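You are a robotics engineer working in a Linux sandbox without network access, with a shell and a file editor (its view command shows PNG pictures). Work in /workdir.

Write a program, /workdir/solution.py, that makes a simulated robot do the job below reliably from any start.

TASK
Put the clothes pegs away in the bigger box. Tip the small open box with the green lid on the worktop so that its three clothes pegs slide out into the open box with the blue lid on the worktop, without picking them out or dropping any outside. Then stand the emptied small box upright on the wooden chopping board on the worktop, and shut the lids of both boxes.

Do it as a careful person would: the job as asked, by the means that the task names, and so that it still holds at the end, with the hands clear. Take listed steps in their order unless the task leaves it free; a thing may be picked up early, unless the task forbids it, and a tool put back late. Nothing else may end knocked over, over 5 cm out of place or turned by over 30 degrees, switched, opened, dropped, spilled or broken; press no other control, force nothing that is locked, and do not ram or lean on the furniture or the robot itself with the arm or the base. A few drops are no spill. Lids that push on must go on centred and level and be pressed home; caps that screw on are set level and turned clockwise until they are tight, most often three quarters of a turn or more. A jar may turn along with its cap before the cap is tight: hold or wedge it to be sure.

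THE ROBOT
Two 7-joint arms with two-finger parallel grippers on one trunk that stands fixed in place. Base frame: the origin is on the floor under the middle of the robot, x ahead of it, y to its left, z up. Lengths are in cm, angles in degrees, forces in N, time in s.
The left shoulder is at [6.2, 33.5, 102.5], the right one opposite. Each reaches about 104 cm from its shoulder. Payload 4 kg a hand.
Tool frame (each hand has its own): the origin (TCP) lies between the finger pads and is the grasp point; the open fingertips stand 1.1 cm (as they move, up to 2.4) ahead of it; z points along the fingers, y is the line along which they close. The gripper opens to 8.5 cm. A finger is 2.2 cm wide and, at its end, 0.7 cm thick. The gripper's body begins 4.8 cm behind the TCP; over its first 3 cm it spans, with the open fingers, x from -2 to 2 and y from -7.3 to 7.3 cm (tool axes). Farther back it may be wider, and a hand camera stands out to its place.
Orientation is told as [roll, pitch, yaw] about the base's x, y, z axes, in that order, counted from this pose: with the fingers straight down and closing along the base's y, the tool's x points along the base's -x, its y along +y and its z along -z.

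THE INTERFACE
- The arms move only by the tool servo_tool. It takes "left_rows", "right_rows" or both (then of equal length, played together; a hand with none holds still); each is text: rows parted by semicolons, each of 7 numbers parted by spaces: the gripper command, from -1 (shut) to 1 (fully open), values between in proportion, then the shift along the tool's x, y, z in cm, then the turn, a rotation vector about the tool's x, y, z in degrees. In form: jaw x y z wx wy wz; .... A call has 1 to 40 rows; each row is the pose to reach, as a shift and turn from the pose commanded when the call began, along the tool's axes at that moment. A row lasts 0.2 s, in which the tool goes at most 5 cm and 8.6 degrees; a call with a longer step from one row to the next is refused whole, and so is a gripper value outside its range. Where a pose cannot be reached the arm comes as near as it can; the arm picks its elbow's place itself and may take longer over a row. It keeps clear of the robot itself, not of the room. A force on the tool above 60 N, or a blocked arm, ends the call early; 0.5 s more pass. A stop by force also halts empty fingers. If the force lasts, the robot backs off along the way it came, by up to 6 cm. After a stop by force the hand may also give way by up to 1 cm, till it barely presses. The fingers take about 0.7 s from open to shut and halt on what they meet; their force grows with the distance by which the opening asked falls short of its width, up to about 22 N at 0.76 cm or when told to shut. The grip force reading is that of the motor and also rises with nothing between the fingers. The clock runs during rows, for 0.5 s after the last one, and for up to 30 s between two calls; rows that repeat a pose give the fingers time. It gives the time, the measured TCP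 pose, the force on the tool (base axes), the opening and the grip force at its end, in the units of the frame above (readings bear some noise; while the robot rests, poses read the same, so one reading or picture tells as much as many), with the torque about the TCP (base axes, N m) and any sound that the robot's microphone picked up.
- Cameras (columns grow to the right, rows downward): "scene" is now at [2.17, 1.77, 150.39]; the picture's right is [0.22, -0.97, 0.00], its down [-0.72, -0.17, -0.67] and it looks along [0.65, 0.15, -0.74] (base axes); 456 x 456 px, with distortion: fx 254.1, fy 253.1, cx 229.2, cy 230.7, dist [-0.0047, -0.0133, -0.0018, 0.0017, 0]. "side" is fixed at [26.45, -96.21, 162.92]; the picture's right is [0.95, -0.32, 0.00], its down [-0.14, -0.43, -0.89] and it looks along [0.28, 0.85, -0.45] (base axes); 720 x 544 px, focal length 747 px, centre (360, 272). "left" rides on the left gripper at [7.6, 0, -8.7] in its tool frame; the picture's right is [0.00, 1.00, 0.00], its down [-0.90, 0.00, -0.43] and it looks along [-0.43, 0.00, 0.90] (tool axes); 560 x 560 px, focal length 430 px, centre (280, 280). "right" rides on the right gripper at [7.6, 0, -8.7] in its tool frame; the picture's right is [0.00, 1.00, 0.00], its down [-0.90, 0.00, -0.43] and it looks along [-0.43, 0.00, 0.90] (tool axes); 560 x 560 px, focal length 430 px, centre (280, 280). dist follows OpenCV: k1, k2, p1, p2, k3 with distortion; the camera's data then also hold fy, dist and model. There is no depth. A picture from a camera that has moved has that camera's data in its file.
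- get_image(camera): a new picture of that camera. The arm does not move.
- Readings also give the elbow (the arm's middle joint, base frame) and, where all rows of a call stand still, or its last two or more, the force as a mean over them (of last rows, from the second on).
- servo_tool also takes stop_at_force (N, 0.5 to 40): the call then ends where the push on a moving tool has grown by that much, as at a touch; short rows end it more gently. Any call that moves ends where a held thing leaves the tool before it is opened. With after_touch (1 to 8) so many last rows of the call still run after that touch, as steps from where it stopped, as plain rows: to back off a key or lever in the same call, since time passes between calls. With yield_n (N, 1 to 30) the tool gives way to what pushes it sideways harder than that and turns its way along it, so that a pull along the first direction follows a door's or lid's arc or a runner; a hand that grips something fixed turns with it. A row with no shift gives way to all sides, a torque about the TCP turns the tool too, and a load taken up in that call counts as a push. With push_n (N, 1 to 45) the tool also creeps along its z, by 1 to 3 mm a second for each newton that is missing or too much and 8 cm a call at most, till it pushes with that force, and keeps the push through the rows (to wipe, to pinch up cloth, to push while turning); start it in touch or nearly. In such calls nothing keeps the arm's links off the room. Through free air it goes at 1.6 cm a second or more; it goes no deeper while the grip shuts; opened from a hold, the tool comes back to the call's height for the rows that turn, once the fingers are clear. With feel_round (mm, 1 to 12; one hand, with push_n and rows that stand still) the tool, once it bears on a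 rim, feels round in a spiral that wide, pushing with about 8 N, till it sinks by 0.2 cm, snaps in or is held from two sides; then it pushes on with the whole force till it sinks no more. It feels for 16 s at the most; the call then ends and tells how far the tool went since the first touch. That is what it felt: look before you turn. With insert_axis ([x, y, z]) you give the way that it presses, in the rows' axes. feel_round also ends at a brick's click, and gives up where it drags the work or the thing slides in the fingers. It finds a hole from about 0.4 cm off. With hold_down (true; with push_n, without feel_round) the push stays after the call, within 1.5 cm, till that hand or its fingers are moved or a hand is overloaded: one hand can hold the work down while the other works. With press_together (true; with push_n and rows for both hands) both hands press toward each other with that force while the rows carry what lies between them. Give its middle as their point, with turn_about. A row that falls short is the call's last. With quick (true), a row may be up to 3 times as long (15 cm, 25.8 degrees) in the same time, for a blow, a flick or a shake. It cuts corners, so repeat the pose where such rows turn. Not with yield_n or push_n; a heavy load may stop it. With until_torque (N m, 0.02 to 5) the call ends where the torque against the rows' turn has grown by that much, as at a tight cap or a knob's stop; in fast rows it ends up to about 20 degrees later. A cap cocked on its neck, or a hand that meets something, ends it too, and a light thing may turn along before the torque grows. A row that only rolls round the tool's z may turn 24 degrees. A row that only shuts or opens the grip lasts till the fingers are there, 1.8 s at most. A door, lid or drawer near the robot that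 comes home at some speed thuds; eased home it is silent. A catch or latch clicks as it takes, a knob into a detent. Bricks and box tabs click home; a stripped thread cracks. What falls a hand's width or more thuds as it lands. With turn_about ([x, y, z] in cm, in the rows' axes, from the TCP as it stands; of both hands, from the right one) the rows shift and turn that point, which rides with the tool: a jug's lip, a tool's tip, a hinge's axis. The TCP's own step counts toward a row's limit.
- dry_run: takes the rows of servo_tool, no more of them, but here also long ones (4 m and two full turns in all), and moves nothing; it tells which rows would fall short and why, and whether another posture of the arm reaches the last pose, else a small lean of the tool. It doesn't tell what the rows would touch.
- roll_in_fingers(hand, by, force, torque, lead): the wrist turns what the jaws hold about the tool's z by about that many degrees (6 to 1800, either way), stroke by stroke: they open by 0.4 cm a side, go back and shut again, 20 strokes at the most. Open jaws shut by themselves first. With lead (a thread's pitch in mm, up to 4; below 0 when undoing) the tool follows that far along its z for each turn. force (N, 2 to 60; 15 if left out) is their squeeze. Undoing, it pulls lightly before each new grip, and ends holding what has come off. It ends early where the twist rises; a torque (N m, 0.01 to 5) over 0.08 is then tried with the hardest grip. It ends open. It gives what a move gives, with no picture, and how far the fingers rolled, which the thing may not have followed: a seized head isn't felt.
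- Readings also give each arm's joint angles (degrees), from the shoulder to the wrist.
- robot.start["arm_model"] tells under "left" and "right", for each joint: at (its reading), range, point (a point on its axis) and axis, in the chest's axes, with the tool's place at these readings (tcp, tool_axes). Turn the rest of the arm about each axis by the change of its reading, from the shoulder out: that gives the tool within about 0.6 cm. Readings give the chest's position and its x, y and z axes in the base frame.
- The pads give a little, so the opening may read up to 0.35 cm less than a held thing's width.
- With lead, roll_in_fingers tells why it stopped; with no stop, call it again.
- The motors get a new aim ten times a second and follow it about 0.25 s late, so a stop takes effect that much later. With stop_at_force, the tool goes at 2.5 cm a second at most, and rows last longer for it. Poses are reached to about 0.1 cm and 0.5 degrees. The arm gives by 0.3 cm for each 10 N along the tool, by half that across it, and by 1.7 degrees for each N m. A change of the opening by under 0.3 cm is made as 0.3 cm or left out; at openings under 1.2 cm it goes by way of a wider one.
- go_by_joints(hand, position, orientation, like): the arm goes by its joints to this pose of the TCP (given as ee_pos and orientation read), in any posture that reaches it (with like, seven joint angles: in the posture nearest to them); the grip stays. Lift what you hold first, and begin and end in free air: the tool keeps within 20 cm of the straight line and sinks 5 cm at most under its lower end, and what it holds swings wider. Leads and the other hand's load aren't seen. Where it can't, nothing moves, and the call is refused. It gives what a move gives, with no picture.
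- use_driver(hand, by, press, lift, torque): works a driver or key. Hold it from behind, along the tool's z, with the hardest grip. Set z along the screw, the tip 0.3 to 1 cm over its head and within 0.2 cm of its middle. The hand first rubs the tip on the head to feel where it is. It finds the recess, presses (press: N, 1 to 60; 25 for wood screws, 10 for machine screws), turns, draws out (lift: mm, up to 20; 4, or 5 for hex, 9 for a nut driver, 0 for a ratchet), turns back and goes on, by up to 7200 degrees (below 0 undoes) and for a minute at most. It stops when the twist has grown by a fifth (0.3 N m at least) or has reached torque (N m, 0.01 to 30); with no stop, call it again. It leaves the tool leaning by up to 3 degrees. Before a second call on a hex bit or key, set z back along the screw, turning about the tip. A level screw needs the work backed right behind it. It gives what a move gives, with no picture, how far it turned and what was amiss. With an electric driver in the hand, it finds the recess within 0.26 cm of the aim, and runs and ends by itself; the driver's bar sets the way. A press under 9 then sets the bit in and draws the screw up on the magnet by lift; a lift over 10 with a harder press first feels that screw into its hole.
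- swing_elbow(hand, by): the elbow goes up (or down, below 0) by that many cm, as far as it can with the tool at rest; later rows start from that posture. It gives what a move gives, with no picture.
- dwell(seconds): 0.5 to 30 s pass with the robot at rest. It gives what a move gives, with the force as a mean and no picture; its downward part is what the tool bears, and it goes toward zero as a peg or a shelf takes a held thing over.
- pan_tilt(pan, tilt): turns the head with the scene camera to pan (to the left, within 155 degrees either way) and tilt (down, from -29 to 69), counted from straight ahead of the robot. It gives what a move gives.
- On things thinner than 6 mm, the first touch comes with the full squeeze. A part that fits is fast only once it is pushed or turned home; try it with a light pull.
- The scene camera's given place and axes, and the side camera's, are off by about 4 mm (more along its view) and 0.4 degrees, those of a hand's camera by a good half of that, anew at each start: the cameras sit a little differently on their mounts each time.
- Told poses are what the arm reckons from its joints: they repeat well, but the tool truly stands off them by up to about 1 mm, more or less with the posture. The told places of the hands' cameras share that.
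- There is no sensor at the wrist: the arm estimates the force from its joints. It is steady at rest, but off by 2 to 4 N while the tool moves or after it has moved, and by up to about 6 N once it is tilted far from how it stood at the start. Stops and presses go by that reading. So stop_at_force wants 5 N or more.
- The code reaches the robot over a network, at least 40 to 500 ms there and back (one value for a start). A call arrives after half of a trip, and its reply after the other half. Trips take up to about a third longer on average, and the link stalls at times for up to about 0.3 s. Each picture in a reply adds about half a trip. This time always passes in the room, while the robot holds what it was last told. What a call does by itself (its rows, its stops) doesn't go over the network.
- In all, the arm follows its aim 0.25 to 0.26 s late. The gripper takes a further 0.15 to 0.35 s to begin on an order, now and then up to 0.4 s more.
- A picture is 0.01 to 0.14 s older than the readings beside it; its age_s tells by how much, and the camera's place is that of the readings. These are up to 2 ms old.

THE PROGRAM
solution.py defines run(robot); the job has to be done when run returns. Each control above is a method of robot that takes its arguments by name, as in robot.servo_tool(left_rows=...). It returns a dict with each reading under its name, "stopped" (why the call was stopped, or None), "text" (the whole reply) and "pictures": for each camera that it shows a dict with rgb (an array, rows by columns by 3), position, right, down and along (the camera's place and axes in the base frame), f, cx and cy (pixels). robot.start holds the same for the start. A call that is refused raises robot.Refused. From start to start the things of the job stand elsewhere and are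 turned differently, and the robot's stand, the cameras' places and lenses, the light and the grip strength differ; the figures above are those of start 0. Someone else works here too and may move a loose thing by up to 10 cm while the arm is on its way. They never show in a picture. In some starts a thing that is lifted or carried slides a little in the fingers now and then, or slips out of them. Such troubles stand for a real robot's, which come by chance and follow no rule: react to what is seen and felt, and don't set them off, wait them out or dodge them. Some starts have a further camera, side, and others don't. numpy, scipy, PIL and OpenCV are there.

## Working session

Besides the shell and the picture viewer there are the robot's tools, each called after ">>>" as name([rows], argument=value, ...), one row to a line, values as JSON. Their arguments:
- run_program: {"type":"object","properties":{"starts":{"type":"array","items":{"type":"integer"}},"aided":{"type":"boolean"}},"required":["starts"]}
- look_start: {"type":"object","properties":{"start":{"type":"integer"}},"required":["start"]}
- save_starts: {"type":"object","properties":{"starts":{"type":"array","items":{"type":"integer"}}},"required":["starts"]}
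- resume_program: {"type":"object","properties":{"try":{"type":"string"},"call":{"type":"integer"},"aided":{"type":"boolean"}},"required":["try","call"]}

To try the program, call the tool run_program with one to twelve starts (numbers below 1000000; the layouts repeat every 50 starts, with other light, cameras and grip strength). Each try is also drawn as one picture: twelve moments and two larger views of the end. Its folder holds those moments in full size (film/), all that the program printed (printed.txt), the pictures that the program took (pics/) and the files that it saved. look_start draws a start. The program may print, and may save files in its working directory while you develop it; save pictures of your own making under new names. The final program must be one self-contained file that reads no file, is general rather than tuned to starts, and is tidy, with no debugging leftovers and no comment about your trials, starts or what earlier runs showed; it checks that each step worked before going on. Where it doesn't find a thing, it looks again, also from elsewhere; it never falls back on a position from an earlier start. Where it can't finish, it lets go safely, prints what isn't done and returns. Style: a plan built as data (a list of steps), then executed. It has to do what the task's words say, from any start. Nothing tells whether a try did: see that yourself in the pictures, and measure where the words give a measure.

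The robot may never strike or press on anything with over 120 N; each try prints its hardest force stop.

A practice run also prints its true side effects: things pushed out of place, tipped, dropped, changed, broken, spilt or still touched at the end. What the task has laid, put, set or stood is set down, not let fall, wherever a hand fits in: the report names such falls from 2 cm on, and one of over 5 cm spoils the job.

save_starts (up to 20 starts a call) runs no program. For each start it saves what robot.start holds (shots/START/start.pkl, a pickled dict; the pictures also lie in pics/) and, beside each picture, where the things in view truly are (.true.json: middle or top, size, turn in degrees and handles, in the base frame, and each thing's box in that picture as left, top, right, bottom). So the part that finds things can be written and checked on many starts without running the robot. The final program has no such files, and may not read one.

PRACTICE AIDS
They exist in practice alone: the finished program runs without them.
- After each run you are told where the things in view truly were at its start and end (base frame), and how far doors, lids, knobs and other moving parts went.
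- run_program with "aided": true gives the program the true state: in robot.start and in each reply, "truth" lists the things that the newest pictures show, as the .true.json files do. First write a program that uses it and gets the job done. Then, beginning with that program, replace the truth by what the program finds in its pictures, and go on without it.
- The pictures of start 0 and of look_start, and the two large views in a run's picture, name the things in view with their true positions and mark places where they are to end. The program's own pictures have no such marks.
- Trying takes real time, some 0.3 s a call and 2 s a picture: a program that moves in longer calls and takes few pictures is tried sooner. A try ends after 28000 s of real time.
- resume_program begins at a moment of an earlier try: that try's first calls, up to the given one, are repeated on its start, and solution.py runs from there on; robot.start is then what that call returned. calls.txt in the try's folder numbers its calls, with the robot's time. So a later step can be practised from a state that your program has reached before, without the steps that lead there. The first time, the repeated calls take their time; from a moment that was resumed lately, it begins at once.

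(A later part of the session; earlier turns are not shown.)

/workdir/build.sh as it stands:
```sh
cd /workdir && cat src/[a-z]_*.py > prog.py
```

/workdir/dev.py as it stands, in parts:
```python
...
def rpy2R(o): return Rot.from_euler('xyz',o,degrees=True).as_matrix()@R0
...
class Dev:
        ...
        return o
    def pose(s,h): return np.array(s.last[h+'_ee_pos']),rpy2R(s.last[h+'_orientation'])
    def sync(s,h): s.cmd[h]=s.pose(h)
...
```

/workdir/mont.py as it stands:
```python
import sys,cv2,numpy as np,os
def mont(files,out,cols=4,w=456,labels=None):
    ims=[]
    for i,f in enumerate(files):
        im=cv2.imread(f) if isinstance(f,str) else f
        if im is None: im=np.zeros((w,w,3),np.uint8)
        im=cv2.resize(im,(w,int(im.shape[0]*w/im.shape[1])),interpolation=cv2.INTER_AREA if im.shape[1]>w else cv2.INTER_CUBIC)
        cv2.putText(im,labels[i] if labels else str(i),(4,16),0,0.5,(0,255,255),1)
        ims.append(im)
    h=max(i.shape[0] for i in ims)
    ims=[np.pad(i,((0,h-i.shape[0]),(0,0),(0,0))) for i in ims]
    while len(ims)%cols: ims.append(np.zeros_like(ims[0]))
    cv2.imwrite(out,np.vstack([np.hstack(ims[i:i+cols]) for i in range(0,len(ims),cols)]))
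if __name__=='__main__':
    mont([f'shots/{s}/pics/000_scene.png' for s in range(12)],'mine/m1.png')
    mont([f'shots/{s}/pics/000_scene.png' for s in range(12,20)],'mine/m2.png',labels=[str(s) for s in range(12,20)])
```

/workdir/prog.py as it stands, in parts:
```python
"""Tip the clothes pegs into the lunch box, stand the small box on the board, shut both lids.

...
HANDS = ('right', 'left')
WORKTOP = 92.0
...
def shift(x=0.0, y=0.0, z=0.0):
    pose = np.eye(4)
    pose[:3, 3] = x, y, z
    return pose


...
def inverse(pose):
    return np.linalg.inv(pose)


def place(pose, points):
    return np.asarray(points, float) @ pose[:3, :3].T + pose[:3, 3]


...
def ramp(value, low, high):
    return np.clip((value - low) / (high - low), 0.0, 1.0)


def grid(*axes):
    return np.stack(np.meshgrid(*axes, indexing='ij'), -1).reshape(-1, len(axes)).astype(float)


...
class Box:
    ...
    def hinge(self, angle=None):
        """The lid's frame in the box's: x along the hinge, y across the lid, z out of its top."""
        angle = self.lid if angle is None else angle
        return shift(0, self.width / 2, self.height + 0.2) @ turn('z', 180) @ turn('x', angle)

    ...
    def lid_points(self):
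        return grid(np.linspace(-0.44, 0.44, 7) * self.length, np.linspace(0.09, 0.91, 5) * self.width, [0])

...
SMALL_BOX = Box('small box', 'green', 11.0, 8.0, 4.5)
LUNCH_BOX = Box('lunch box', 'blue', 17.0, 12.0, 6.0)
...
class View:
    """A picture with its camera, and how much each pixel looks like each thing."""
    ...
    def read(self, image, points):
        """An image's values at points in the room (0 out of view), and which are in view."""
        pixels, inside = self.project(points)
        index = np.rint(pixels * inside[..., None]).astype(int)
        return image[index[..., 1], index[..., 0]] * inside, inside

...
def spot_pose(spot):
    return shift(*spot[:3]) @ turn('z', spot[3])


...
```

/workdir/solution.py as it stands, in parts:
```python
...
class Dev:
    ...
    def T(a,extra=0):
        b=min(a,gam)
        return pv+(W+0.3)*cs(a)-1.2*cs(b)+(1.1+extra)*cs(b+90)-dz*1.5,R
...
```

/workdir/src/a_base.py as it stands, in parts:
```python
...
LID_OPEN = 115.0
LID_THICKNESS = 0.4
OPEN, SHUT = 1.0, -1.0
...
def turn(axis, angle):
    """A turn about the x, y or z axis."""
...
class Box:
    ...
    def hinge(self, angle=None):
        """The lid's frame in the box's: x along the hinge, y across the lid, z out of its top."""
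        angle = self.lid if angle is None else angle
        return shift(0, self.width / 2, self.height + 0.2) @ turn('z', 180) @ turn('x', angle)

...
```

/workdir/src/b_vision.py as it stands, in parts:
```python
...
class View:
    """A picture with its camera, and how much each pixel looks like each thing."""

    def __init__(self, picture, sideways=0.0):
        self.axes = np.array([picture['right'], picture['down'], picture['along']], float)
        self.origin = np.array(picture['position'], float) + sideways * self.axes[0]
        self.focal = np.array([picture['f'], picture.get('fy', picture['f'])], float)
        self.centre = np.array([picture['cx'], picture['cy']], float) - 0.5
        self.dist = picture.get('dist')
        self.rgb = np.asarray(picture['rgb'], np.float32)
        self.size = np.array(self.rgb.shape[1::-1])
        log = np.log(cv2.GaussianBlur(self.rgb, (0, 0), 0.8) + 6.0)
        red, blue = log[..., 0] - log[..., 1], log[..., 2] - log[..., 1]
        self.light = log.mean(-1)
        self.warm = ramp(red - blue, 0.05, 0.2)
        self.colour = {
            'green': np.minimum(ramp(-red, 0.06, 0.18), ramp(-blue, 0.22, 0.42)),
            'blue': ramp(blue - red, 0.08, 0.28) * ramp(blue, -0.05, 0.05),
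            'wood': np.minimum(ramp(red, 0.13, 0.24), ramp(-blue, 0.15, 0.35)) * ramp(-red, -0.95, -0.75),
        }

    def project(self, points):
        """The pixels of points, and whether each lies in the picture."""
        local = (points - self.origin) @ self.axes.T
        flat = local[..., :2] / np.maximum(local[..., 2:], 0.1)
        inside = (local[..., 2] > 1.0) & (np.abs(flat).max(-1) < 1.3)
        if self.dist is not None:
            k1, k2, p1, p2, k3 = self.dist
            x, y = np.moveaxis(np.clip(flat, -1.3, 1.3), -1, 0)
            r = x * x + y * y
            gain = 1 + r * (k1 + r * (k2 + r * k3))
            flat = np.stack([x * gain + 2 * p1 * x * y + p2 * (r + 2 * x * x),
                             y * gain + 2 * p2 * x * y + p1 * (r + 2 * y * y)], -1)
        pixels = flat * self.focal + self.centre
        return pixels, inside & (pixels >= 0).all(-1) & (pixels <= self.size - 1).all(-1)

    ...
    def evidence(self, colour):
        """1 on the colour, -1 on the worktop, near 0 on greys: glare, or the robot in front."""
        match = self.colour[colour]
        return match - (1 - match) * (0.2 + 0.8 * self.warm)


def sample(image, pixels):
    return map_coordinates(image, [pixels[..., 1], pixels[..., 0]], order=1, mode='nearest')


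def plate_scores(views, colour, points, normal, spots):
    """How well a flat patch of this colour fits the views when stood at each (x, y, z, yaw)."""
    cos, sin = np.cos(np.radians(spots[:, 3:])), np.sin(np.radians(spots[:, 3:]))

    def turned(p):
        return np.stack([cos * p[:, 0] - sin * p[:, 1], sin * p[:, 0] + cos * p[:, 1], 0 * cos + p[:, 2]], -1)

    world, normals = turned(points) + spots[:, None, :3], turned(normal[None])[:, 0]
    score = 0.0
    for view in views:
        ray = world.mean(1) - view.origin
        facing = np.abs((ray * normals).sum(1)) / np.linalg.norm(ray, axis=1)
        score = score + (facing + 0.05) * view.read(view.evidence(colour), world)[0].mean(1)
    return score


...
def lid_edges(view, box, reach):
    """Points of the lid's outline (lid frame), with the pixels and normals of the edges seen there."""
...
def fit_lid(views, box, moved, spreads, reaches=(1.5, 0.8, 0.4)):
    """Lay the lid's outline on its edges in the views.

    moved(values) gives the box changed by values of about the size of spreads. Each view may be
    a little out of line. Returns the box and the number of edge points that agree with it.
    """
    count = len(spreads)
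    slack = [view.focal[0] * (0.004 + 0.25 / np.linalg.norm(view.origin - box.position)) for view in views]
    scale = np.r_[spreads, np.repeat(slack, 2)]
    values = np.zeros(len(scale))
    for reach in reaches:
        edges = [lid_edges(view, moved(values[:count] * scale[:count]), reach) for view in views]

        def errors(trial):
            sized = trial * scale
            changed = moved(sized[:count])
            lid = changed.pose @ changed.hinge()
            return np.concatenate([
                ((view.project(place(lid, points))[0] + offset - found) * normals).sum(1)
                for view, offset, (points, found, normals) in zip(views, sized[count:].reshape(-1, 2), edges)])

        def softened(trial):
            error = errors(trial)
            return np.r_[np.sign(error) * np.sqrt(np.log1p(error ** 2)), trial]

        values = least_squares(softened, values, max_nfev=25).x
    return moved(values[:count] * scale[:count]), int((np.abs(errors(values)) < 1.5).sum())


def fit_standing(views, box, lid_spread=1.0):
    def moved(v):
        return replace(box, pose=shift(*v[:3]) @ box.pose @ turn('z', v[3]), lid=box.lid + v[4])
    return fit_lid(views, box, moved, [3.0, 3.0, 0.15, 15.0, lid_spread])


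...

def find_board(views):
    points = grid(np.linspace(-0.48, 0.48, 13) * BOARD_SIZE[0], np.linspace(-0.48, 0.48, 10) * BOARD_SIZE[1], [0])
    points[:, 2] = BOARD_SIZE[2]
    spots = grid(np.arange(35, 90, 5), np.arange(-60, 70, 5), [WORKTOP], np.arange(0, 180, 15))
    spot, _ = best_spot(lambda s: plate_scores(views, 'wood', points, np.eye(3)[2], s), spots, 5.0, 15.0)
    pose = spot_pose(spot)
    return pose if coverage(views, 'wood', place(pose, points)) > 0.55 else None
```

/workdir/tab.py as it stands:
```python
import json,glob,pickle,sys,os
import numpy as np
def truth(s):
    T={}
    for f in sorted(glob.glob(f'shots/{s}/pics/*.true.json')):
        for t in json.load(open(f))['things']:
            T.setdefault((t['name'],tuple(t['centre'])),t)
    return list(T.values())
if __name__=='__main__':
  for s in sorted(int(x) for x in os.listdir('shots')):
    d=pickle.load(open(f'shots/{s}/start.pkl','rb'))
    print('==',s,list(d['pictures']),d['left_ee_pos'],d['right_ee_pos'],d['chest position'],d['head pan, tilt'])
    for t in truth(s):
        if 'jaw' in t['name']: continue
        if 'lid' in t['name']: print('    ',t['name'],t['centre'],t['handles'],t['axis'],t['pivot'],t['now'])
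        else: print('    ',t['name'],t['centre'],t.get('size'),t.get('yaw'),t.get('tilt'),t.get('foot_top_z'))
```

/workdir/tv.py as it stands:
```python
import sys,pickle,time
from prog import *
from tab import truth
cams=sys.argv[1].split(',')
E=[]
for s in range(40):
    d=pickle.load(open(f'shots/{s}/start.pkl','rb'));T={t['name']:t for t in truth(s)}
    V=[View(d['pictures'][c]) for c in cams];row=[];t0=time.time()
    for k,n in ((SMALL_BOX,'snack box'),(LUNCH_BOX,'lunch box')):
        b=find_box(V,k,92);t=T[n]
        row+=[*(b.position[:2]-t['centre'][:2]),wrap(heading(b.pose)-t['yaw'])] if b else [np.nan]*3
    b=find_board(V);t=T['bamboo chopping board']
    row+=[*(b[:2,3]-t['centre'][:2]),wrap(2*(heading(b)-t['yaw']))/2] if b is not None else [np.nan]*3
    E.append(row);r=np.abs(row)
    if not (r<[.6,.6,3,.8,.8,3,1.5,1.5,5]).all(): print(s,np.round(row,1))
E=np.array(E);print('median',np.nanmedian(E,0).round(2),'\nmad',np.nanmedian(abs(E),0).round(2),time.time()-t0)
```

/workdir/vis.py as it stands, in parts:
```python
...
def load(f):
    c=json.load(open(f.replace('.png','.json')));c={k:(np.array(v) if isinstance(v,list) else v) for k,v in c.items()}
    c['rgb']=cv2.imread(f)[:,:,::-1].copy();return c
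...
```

View /workdir/mine/m1.png

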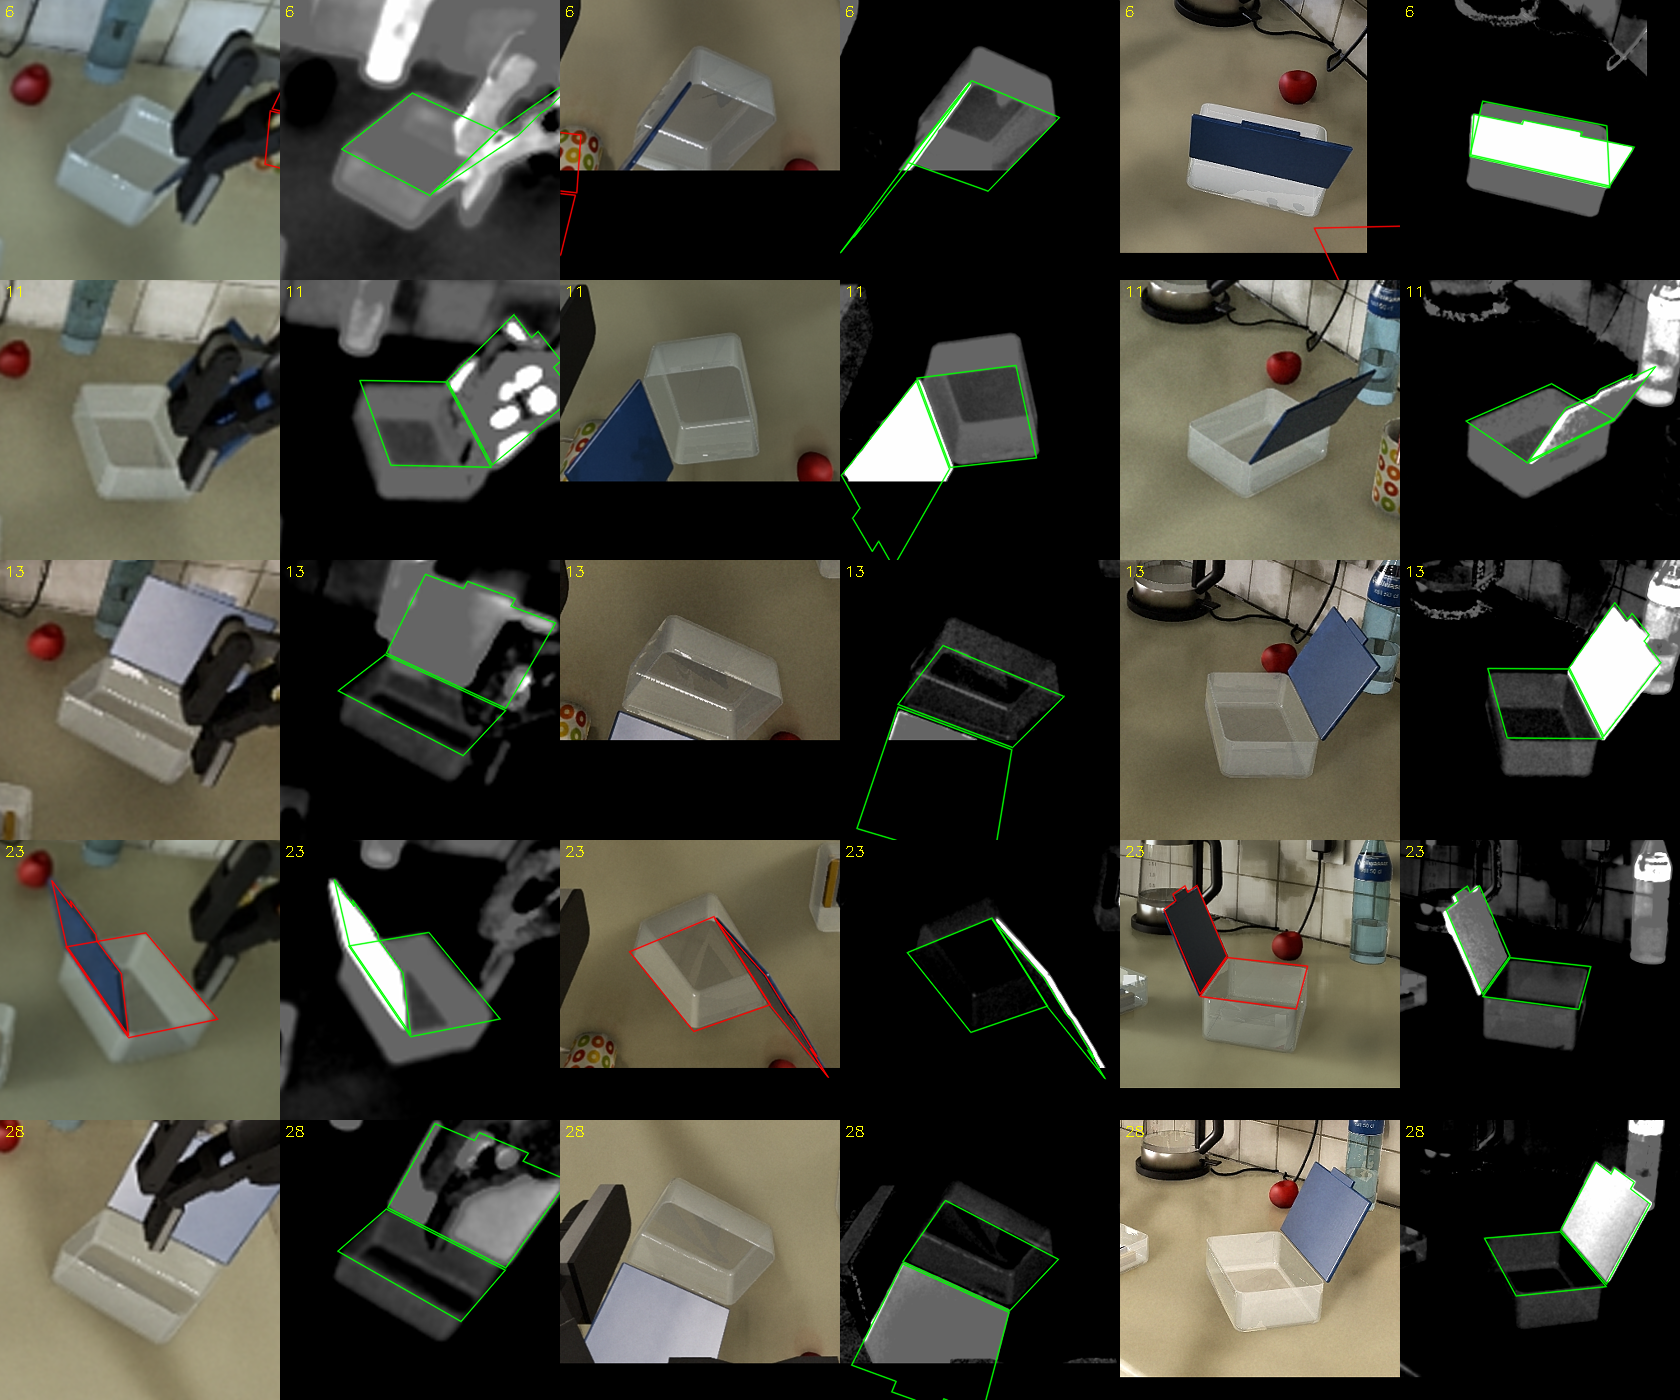

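```bash
cd /workdir && cat > wb.py <<'E'
import pickle
from prog import *
from tab import truth
np.set_printoptions(precision=2,suppress=True,linewidth=170)
rows={}
for s in range(40):
    d=pickle.load(open(f'shots/{s}/start.pkl','rb'));T={t['name']:t for t in truth(s)}
    for c in ('scene','left','right','side'):
        v=View(d['pictures'][c]);log=np.log(cv2.GaussianBlur(v.rgb,(0,0),.8)+6);a,b=log[...,0]-log[...,1],log[...,2]-log[...,1]
        def ch(P):
            A,ok=v.read(a,P);B,_=v.read(b,P);Lg,_=v.read(log[...,1],P)
            return np.array([np.median(A[ok]),np.median(B[ok]),np.median(Lg[ok])]) if ok.mean()>.3 else np.full(3,np.nan)
        w=ch(grid(np.arange(45,75),np.arange(-35,15),[92]))
        r={'work':w}
        for k,n in ((SMALL_BOX,'snack box'),(LUNCH_BOX,'lunch box')):
            t=T[n];bx=replace(k,pose=spot_pose([*t['centre'][:2],92,t['yaw']]));lid=bx.pose@bx.hinge()
            e=place(inverse(lid),v.origin)
            if abs(e[2])/np.linalg.norm(e)>.2: r[k.colour]=ch(place(lid,bx.lid_points()))-w
        t=T['bamboo chopping board'];r['wood']=ch(place(spot_pose([*t['centre'][:2],93.3,t['yaw']]),grid(np.arange(-18,18),np.arange(-13,13),[0])))-w
        if c in('left','right'):
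            r['finger']=np.array([np.median(x[400:450,40:90]) for x in (a,b,log[...,1])])-w
        if c=='scene': r['link']=np.array([np.median(x[20:70,175:215]) for x in (a,b,log[...,1])])-w
        for k,x in r.items(): rows.setdefault((k,c),[]).append(x)
for k in sorted(rows):
    X=np.array(rows[k]);X=X[~np.isnan(X[:,0])]
    if len(X): print(k,len(X),'a',np.percentile(X[:,0],[0,10,50,90,100]),'b',np.percentile(X[:,1],[0,10,50,90,100]),'b-a',np.percentile(X[:,1]-X[:,0],[0,10,50,100]),'L',np.percentile(X[:,2],[0,50,100]))
E
python wb.py
```

```text
('blue', 'left') 9 a [-0.49 -0.32 -0.03  0.01  0.01] b [0.12 0.13 0.21 0.57 0.66] b-a [0.11 0.12 0.24 1.15] L [-1.47 -1.03 -0.49]
('blue', 'right') 22 a [-0.59 -0.55 -0.37 -0.04 -0.01] b [0.1  0.21 0.59 0.73 0.76] b-a [0.12 0.25 1.01 1.35] L [-1.36 -0.85  0.19]
('blue', 'scene') 27 a [-0.58 -0.52 -0.31 -0.06 -0.03] b [0.21 0.24 0.54 0.67 0.73] b-a [0.24 0.31 0.85 1.31] L [-1.26 -0.72  0.37]
('blue', 'side') 31 a [-0.64 -0.49 -0.32 -0.15 -0.08] b [0.21 0.28 0.49 0.65 0.73] b-a [0.33 0.42 0.76 1.36] L [-1.71 -1.07 -0.19]
('finger', 'left') 40 a [-0.04 -0.02 -0.01  0.01  0.08] b [0.05 0.1  0.14 0.17 0.23] b-a [-0.03  0.09  0.16  0.27] L [-1.53 -1.18 -0.28]
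('finger', 'right') 40 a [-0.03 -0.02 -0.01  0.01  0.03] b [0.02 0.08 0.14 0.16 0.18] b-a [0.02 0.06 0.15 0.21] L [-1.55 -1.13 -0.22]
('green', 'left') 27 a [-0.5  -0.42 -0.35 -0.31 -0.29] b [-0.71 -0.64 -0.51 -0.46 -0.44] b-a [-0.32 -0.25 -0.14 -0.07] L [-0.86 -0.59 -0.34]
('green', 'right') 31 a [-0.68 -0.63 -0.5  -0.01  0.06] b [-0.92 -0.88 -0.72  0.13  0.17] b-a [-0.36 -0.3  -0.16  0.21] L [-2.03 -0.81 -0.45]
('green', 'scene') 40 a [-0.49 -0.47 -0.4  -0.32 -0.28] b [-0.77 -0.69 -0.56 -0.49 -0.34] b-a [-0.29 -0.24 -0.16 -0.03] L [-1.07 -0.67 -0.41]
('green', 'side') 40 a [-0.66 -0.6  -0.53 -0.51 -0.49] b [-0.97 -0.9  -0.81 -0.67 -0.55] b-a [-0.43 -0.37 -0.25 -0.02] L [-1.14 -0.78 -0.16]
('link', 'scene') 40 a [-0.03 -0.02 -0.    0.02  0.03] b [0.02 0.06 0.11 0.19 0.22] b-a [-0.01  0.04  0.11  0.24] L [-0.47  0.04  0.46]
('wood', 'left') 37 a [0.05 0.31 0.33 0.35 0.37] b [-0.54 -0.5  -0.41 -0.32 -0.06] b-a [-0.91 -0.84 -0.74 -0.12] L [-0.92 -0.61 -0.4 ]
('wood', 'scene') 40 a [0.32 0.33 0.34 0.36 0.38] b [-0.57 -0.55 -0.48 -0.43 -0.39] b-a [-0.94 -0.91 -0.82 -0.72] L [-0.82 -0.65 -0.48]
('wood', 'side') 40 a [0.24 0.27 0.3  0.34 0.39] b [-0.62 -0.45 -0.37 -0.29 -0.16] b-a [-1.02 -0.78 -0.68 -0.43] L [-0.85 -0.57 -0.26]
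('work', 'left') 40 a [-0.04 -0.01  0.03  0.06  0.11] b [-0.32 -0.27 -0.21 -0.15 -0.06] b-a [-0.44 -0.34 -0.25 -0.02] L [4.26 4.83 5.14]
('work', 'right') 40 a [-0.1  -0.    0.03  0.08  0.12] b [-0.31 -0.29 -0.22 -0.15 -0.02] b-a [-0.41 -0.38 -0.27  0.08] L [4.52 4.74 5.15]
('work', 'scene') 40 a [-0.06 -0.03  0.02  0.06  0.1 ] b [-0.32 -0.27 -0.22 -0.14 -0.06] b-a [-0.42 -0.33 -0.23 -0.03] L [4.65 4.88 5.21]
('work', 'side') 40 a [-0.05 -0.02  0.02  0.07  0.1 ] b [-0.31 -0.27 -0.2  -0.1   0.02] b-a [-0.4  -0.34 -0.22  0.06] L [4.62 4.86 5.22]
```

```bash
cd /workdir && python - <<'E'
s=open('src/b_vision.py').read()
s=s.replace("def __init__(self, picture, sideways=0.0):","def __init__(self, picture, tint=None, sideways=0.0):")
a=s.index("        self.light = log.mean(-1)");b=s.index("    def project(")
s=s[:a]+'''        if tint is None:
            worktop = grid(np.arange(45, 75), np.arange(-35, 15), [WORKTOP])
            worktop = worktop[self.project(worktop)[1]]
            tint = [np.median(self.read(c, worktop)[0]) for c in (red, blue)] if len(worktop) else [0.0, -0.2]
        self.tint = tint
        red, blue = red - tint[0], blue - tint[1]
        self.light = log.mean(-1)
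        self.grey = ramp(blue - red, 0.03, 0.11)
        self.colour = {
            'green': np.minimum(ramp(-red, 0.1, 0.22), ramp(-blue, 0.05, 0.25)),
            'blue': ramp(blue - red, 0.2, 0.38),
            'wood': np.minimum(ramp(red, 0.12, 0.22), ramp(-blue, 0.03, 0.15)) * ramp(-red, -0.9, -0.7),
        }

'''+s[b:]
s=s.replace("(0.2 + 0.8 * self.warm)","(1 - 0.9 * self.grey)")
s=s.replace('''"""A picture with its camera, and how much each pixel looks like each thing."""''','''"""A picture with its camera, and how much each pixel looks like each thing.

    Colours are judged against the worktop's tint, which takes out the camera's colour cast.
    """''')
s=s.replace('''def plate_scores(''','''def finger_offsets(view, tool):
    """How far a hand's camera sits to the right of its told place, by the open fingertips."""
    offsets = np.arange(-24, 24.1, 0.5)
    errors = []
    for side in (-1, 1):
        edge = place(tool, grid(np.linspace(-0.6, 0.6, 9), [4.25 * side], [1.3]))
        inward = view.project(edge)[0][:, None] - side * offsets[:, None] * [1, 0]
        light = sample(view.light, inward)
        rise = light[:, 4:] - light[:, :-4] - 0.5 * (light[:, :-4] - light.min(1)[:, None])
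        errors.append(offsets[2:-2][rise.argmax(1)] * ((edge - view.origin) @ view.axes[2]) / view.focal[0])
    left, right = errors
    return list((right - left)[np.abs(left + right) < 0.4] / 2)


def plate_scores(''')
open('src/b_vision.py','w').write(s)
E
sh build.sh; sed -i 's/^cams=/np.set_printoptions(precision=2,suppress=True,linewidth=170)\ncams=/' tv.py; python tv.py scene,left,right,side; python tv.py scene,left,right
cat > fc.py <<'E'
import pickle
from prog import *
from tab import truth
from dev import rpy2R
out=[]
for s in range(40):
    d=pickle.load(open(f'shots/{s}/start.pkl','rb'));T={t['name']:t for t in truth(s)};t=T['snack box']
    for h in HANDS:
        tool=shift(*d[h+'_ee_pos']);tool[:3,:3]=rpy2R(d[h+'_orientation'])
        v=View(d['pictures'][h]);o=finger_offsets(v,tool)
        b=replace(SMALL_BOX,pose=spot_pose([*t['centre'][:2],92,0]));f,n=fit_standing([v],b)
        out.append((np.median(o) if o else np.nan,np.std(o) if o else np.nan,len(o),(f.position-b.position)[1] if n>40 else np.nan))
o=np.array(out);print(o[:,2].astype(int),np.nanmean(o[:,0]),np.nanstd(o[:,0]),np.sort(o[:,1])[-12:]);m=~np.isnan(o).any(1);print(m.sum(),np.corrcoef(o[m,0],o[m,3])[0,1],o[m,3].std(),(o[m,3]+o[m,0]).std())
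E
python fc.py
```

```text
3 [ 0.   0.  -0.   nan  nan  nan -0.3 -0.7  1.8]
5 [   0.2    0.2    0.2   55.    -5.4 -102.8   -2.2   -0.7    0. ]
6 [  0.   -0.3  -0.1  16.7  40.2 152.6   0.7   0.2  -3. ]
11 [ 0.3 -0.2  0.   0.5  0.3  0.1 -2.4 -0.4  0.4]
17 [  0.4   0.2   0.2  51.6  28.9 153.7  -2.   -0.8   1. ]
20 [   0.1   -0.2   -0.2   23.2   -2.2 -162.6   -2.3   -0.1   -1. ]
21 [ 0.2 -0.1  0.4 -0.9 -0.7 -0.2 -0.1 -0.2 -0.2]
23 [   0.5    0.4    0.4   36.3   12.5 -154.4   -0.2    0.5    1.6]
35 [ 0.7  0.1 -0.1  0.1 -0.4  0.1 -0.1 -0.9 -2. ]
37 [ 0.4 -0.3 -0.2 -0.4 -0.3 -0.   0.2 -1.8  1. ]
median [ 0.22  0.    0.01  0.09 -0.1  -0.   -0.35 -0.4   0.  ] 
mad [0.23 0.09 0.2  0.17 0.24 0.27 0.55 0.5  0.8 ] 0.828834056854248
0 [  0.3   0.2   0.3  15.8  -6.8 177.4   0.2  -0.1   0. ]
5 [   0.2    0.2    0.2   55.    -5.4 -102.8   -0.2   -0.1    0.6]
6 [  0.2   0.1   0.    3.1 -24.2 111.2   0.7  -0.4  -1.2]
7 [  0.2  -0.1  -0.2  27.6  -6.7 165.5   0.   -0.5  -0. ]
8 [   0.3    0.2   -0.1   39.6    8.3 -179.6    0.1    0.1    1. ]
10 [ 0.5  0.  -0.   nan  nan  nan  0.8  0.2 -1.8]
13 [ 0.   0.2  0.6  0.9 -0.1  0.1 -0.5 -0.6 -0. ]
16 [ 0.4  0.3  0.1  0.3  0.2 -0.1 -0.8  1.5  1. ]
17 [   0.4    0.2    0.2   53.3   14.3 -135.4   -3.6   -0.4   -0.1]
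20 [   0.     0.     0.    27.1   -2.8 -178.1   -2.9   -0.3   -1.8]
23 [  0.5   0.3   0.3  32.2  -3.8 -62.3   0.1   0.1  -0.1]
25 [ 0.3  0.1  0.2  nan  nan  nan -0.6 -0.4  1.9]
26 [ nan  nan  nan -0.1  0.3  0.8 -0.4 -0.6  0.3]
28 [-0.1  0.   0.1  nan  nan  nan -0.3  0.2 -1. ]
30 [   0.2    0.1   -0.1   31.7    7.8 -150.6    0.1   -0.4   -0.8]
31 [  -0.    -0.    -0.    51.9   13.5 -111.8    0.2   -0.3    0.8]
34 [   0.2   -0.1   -0.    43.9   -6.6 -149.    -0.7    0.4    2.6]
35 [ 0.5 -0.  -0.   0.4 -1.2  0.   0.1 -0.4 -0.8]
36 [ 0.  -0.   0.2  0.8 -0.4  0.  -1.1 -0.  -0.8]
37 [ 0.5 -0.3 -0.2  nan  nan  nan  0.6  1.5  1.8]
38 [ 0.5  0.  -0.1  1.1 -0.2 -0.4 -0.4  0.5  0.2]
39 [   0.3   -0.1    0.2   47.7   12.9 -137.6   -0.9   -0.5    2.6]
median [ 0.23  0.06  0.07  0.47 -0.08 -0.2  -0.2  -0.4   0.  ] 
mad [0.23 0.09 0.15 0.5  0.34 0.4  0.45 0.42 0.8 ] 0.6381564140319824
[1 0 9 0 9 9 0 9 9 0 8 7 7 9 7 9 0 9 9 9 9 9 9 9 8 0 1 4 8 9 1 9 9 9 9 9 0 0 9 9 9 8 9 8 9 8 9 9 5 9 9 7 1 8 9 9 9 0 9 9 0 1 1 9 2 9 9 0 4 9 8 9 8 0 1 1 9 8 9 0] -0.0038511753707297118 0.21975895954554592 [nan nan nan nan nan nan nan nan nan nan nan nan]
39 -0.2558403474706464 0.19222208264644197 0.23419434842241585
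```

```bash
cd /workdir && cat > fc2.py <<'E'
import pickle
from prog import *
from dev import rpy2R
from mont import mont
ims=[]
for s,h in ((0,'right'),(0,'left'),(1,'right'),(1,'left'),(3,'right'),(4,'left')):
    d=pickle.load(open(f'shots/{s}/start.pkl','rb'))
    tool=shift(*d[h+'_ee_pos']);tool[:3,:3]=rpy2R(d[h+'_orientation'])
    v=View(d['pictures'][h]);im=cv2.resize(v.rgb[:,:,::-1].astype(np.uint8),None,fx=2,fy=2,interpolation=cv2.INTER_CUBIC)
    for p in v.project(place(tool,grid(np.linspace(-1.1,1.1,5),[-4.25,4.25],[1.3])))[0]: cv2.circle(im,(int(p[0]*2+1),int(p[1]*2+1)),2,(0,0,255),-1)
    ims.append(np.hstack([im[660:900,120:400],im[660:900,720:1000]]))
mont(ims,'mine/m1.png',3,560)
E
python fc2.py
```

```text
(no output)
```

View /workdir/mine/m1.png

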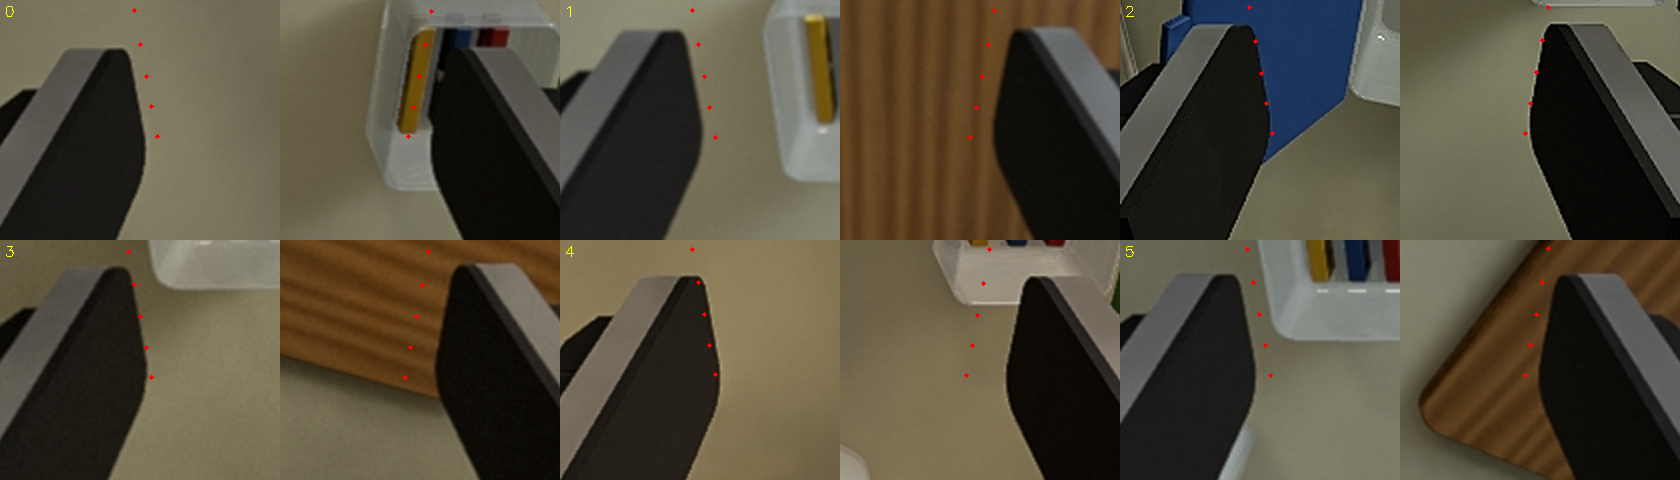

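```bash
cd /workdir && python - <<'E'
s=open('src/b_vision.py').read()
s=s.replace("grid(np.linspace(-0.6, 0.6, 9), [4.25 * side], [1.3])","grid(np.linspace(-0.7, 0.3, 9), [4.25 * side], [0.9])")
s=s.replace("np.abs(left + right) < 0.4","np.abs(left + right) < 0.7")
s=s.replace("slack = [view.focal[0] * (0.004 + 0.25 / np.linalg.norm(view.origin - box.position)) for view in views]","slack = [0.2 + 0.004 * np.linalg.norm(view.origin - box.position) for view in views]")
s=s.replace("np.repeat(slack, 2)","np.repeat(slack, 3)")
s=s.replace("((view.project(place(lid, points))[0] + offset - found) * normals).sum(1)","((view.project(place(lid, points) + offset)[0] - found) * normals).sum(1)")
s=s.replace("sized[count:].reshape(-1, 2)","sized[count:].reshape(-1, 3)")
s=s.replace("[3.0, 3.0, 0.15, 15.0, lid_spread]","[3.0, 3.0, 0.05, 15.0, lid_spread]")
open('src/b_vision.py','w').write(s)
E
sh build.sh; python fc.py
cat > dims.py <<'E'
# residual of each lid edge at the true pose, with only the camera's offset free
import pickle,prog
from prog import *
from tab import truth
np.set_printoptions(precision=3,suppress=True,linewidth=170)
for k,n in ((SMALL_BOX,'snack box'),(LUNCH_BOX,'lunch box')):
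  D=[]
  for s in range(40):
    d=pickle.load(open(f'shots/{s}/start.pkl','rb'));t={t['name']:t for t in truth(s)}[n]
    if t['tilt']: continue
    b=replace(k,pose=spot_pose([*t['centre'][:2],92,t['yaw']]))
    for c in ('left','right','side'):
        v=View(d['pictures'][c]);f,m=fit_lid([v],b,lambda x:replace(b,pose=shift(*x)@b.pose),[.4,.4,.4])
        if m<45: continue
        p,q,nn=lid_edges(v,f,.5);lid=b.pose@b.hinge();p0=p
        base=lambda p,o=0,lid=lid:((v.project(place(lid,p)+o)[0]-q)*nn).sum(1)
        o0=f.position-b.position;e=base(p,o0);ok=abs(e)<2.5
        side=abs(abs(p[:,0])-(k.length/2-.1))<1e-6;bot=abs(p[:,1]-.1)<1e-6;top=abs(p[:,1]-(k.width-.1))<1e-6;tab=abs(p[:,1]-(k.width+.9))<1e-6
        dp=[np.c_[np.sign(p[:,0])*side,0*side,0*side]]+[np.c_[0*m,m,0*m] for m in (bot,top,tab)]+[np.c_[0*side,0*side,np.sign(p[:,2])/2],np.c_[0*side,0*side,1+0*side],np.c_[0*side,0*side,np.radians(p[:,1])]]
        J=np.array([(base(p+.01*x,o0)-e)/.01 for x in dp]).T;K=np.array([(base(p,o0+.01*x)-e)/.01 for x in np.eye(3)]).T
        sg=.18 if c!='side' else .5
        r=e-K@o0;J,K,r=J[ok],K[ok],r[ok];C=np.linalg.inv(np.eye(len(r))*1.+K@K.T*sg**2)
        D.append((J.T@C@J,J.T@C@r))
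  A=sum(x[0] for x in D);g=sum(x[1] for x in D)
  print(n,len(D),'halflen,bottom,top,tab,thick,normal,angle',-np.linalg.solve(A,g),np.sqrt(np.diag(np.linalg.inv(A))))
E
python dims.py
```

```text
[9 9 9 9 9 9 9 9 9 9 9 9 9 9 9 9 9 9 9 9 9 9 9 9 9 9 9 9 9 9 9 9 9 9 9 9 9 9 9 9 9 9 9 9 9 9 9 9 9 9 9 9 9 9 9 9 9 9 9 9 9 9 9 9 9 9 9 9 9 9 9 9 9 9 9 9 9 9 9 9] 0.005298088901953592 0.13878995288093088 [0.02 0.02 0.03 0.03 0.04 0.04 0.04 0.05 0.06 0.07 0.12 0.14]
52 -0.649422281658243 0.22414170334915706 0.1714024013902596
snack box 92 halflen,bottom,top,tab,thick,normal,angle [-0.007 -0.059  0.028 -0.063 -0.059  0.117 -0.057] [0.006 0.035 0.034 0.034 0.007 0.028 0.045]
lunch box 65 halflen,bottom,top,tab,thick,normal,angle [-0.028  0.014  0.038 -0.038 -0.015  0.172 -0.06 ] [0.009 0.041 0.038 0.038 0.006 0.033 0.022]
```

```bash
cd /workdir && python - <<'E'
s=open('src/a_base.py').read()
s=s.replace("LID_THICKNESS = 0.4","LID_THICKNESS = 0.36")
s=s.replace("return shift(0, self.width / 2, self.height + 0.2) @ turn('z', 180) @ turn('x', angle)","return shift(0, self.width / 2, self.height + 0.2) @ turn('z', 180) @ turn('x', angle) @ shift(z=0.12)")
open('src/a_base.py','w').write(s)
s=open('src/b_vision.py').read()
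s=s.replace("def __init__(self, picture, tint=None, sideways=0.0):","def __init__(self, picture, tint=None, sideways=None):")
s=s.replace("+ sideways * self.axes[0]\n","+ (sideways or 0.0) * self.axes[0]\n        self.doubt = ([0.4, 0.4, 0.6], 0.007) if sideways is None else ([0.03, 0.2, 0.2], 0.003)\n")
s=s.replace("slack = [0.2 + 0.004 * np.linalg.norm(view.origin - box.position) for view in views]","slack = [view.doubt[0] + view.doubt[1] * np.linalg.norm(view.origin - box.position) for view in views]")
s=s.replace("np.r_[spreads, np.repeat(slack, 3)]","np.concatenate([spreads, *slack])")
s=s.replace("place(lid, points) + offset)","place(lid, points) + offset @ view.axes)")
s=s.replace('''def find_board(''','''def find_edge(views):
    """The x of the worktop's front edge: the last sharp line, going in, that runs across the views."""
    xs, ys = np.arange(24, 52, 0.25), np.arange(-35, 16, 1.0)
    lines = []
    for view in views:
        light, inside = view.read(view.light, grid(xs, ys, [WORKTOP]).reshape(len(xs), len(ys), 3))
        inside = inside.all(0)
        if inside.sum() >= 15:
            change = np.abs(np.median((light[3:] - light[:-3])[:, inside], axis=1))
            lines += list(xs[1:-2][change > 0.1][-1:])
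    return float(np.median(lines)) if lines else None


def find_board(''')
open('src/b_vision.py','w').write(s)
E
sh build.sh; cat > te.py <<'E'
import pickle
from prog import *
from tab import truth
np.set_printoptions(precision=1,suppress=True,linewidth=170)
o=[]
for s in range(40):
    d=pickle.load(open(f'shots/{s}/start.pkl','rb'));t={t['name']:t for t in truth(s)}['snack box']
    V=[View(d['pictures'][c]) for c in ('scene','left','right','side')]
    o.append([(find_edge(v) or np.nan)-t['centre'][0] for v in ([V[0]],[V[1]],[V[2]],[V[3]],V[:3])])
print(np.percentile(o,[0,5,50,95,100],axis=0).T)
E
python te.py; grep -h "dry\|joints" runs/*/calls.txt | head -5; cat runs/010*/calls.txt | head -8 | cut -c1-200
```

```text
[[-14.5 -14.5 -13.8 -13.2 -12.8]
 [  nan   nan   nan   nan   nan]
 [-14.  -14.  -13.8 -13.5 -13.5]
 [  nan   nan   nan   nan   nan]
 [-14.2 -14.  -13.8 -13.5 -13.2]]
4 16.0 s go_by_joints
2 13.8 s go_by_joints
39 77.6 s go_by_joints
2 13.8 s go_by_joints
2 13.8 s go_by_joints
1 3.4 s servo_tool
2 17.4 s go_by_joints
3 17.6 s get_image
4 18.1 s get_image
5 20.2 s servo_tool
6 21.5 s servo_tool
7 23.0 s servo_tool
8 23.2 s get_image
```

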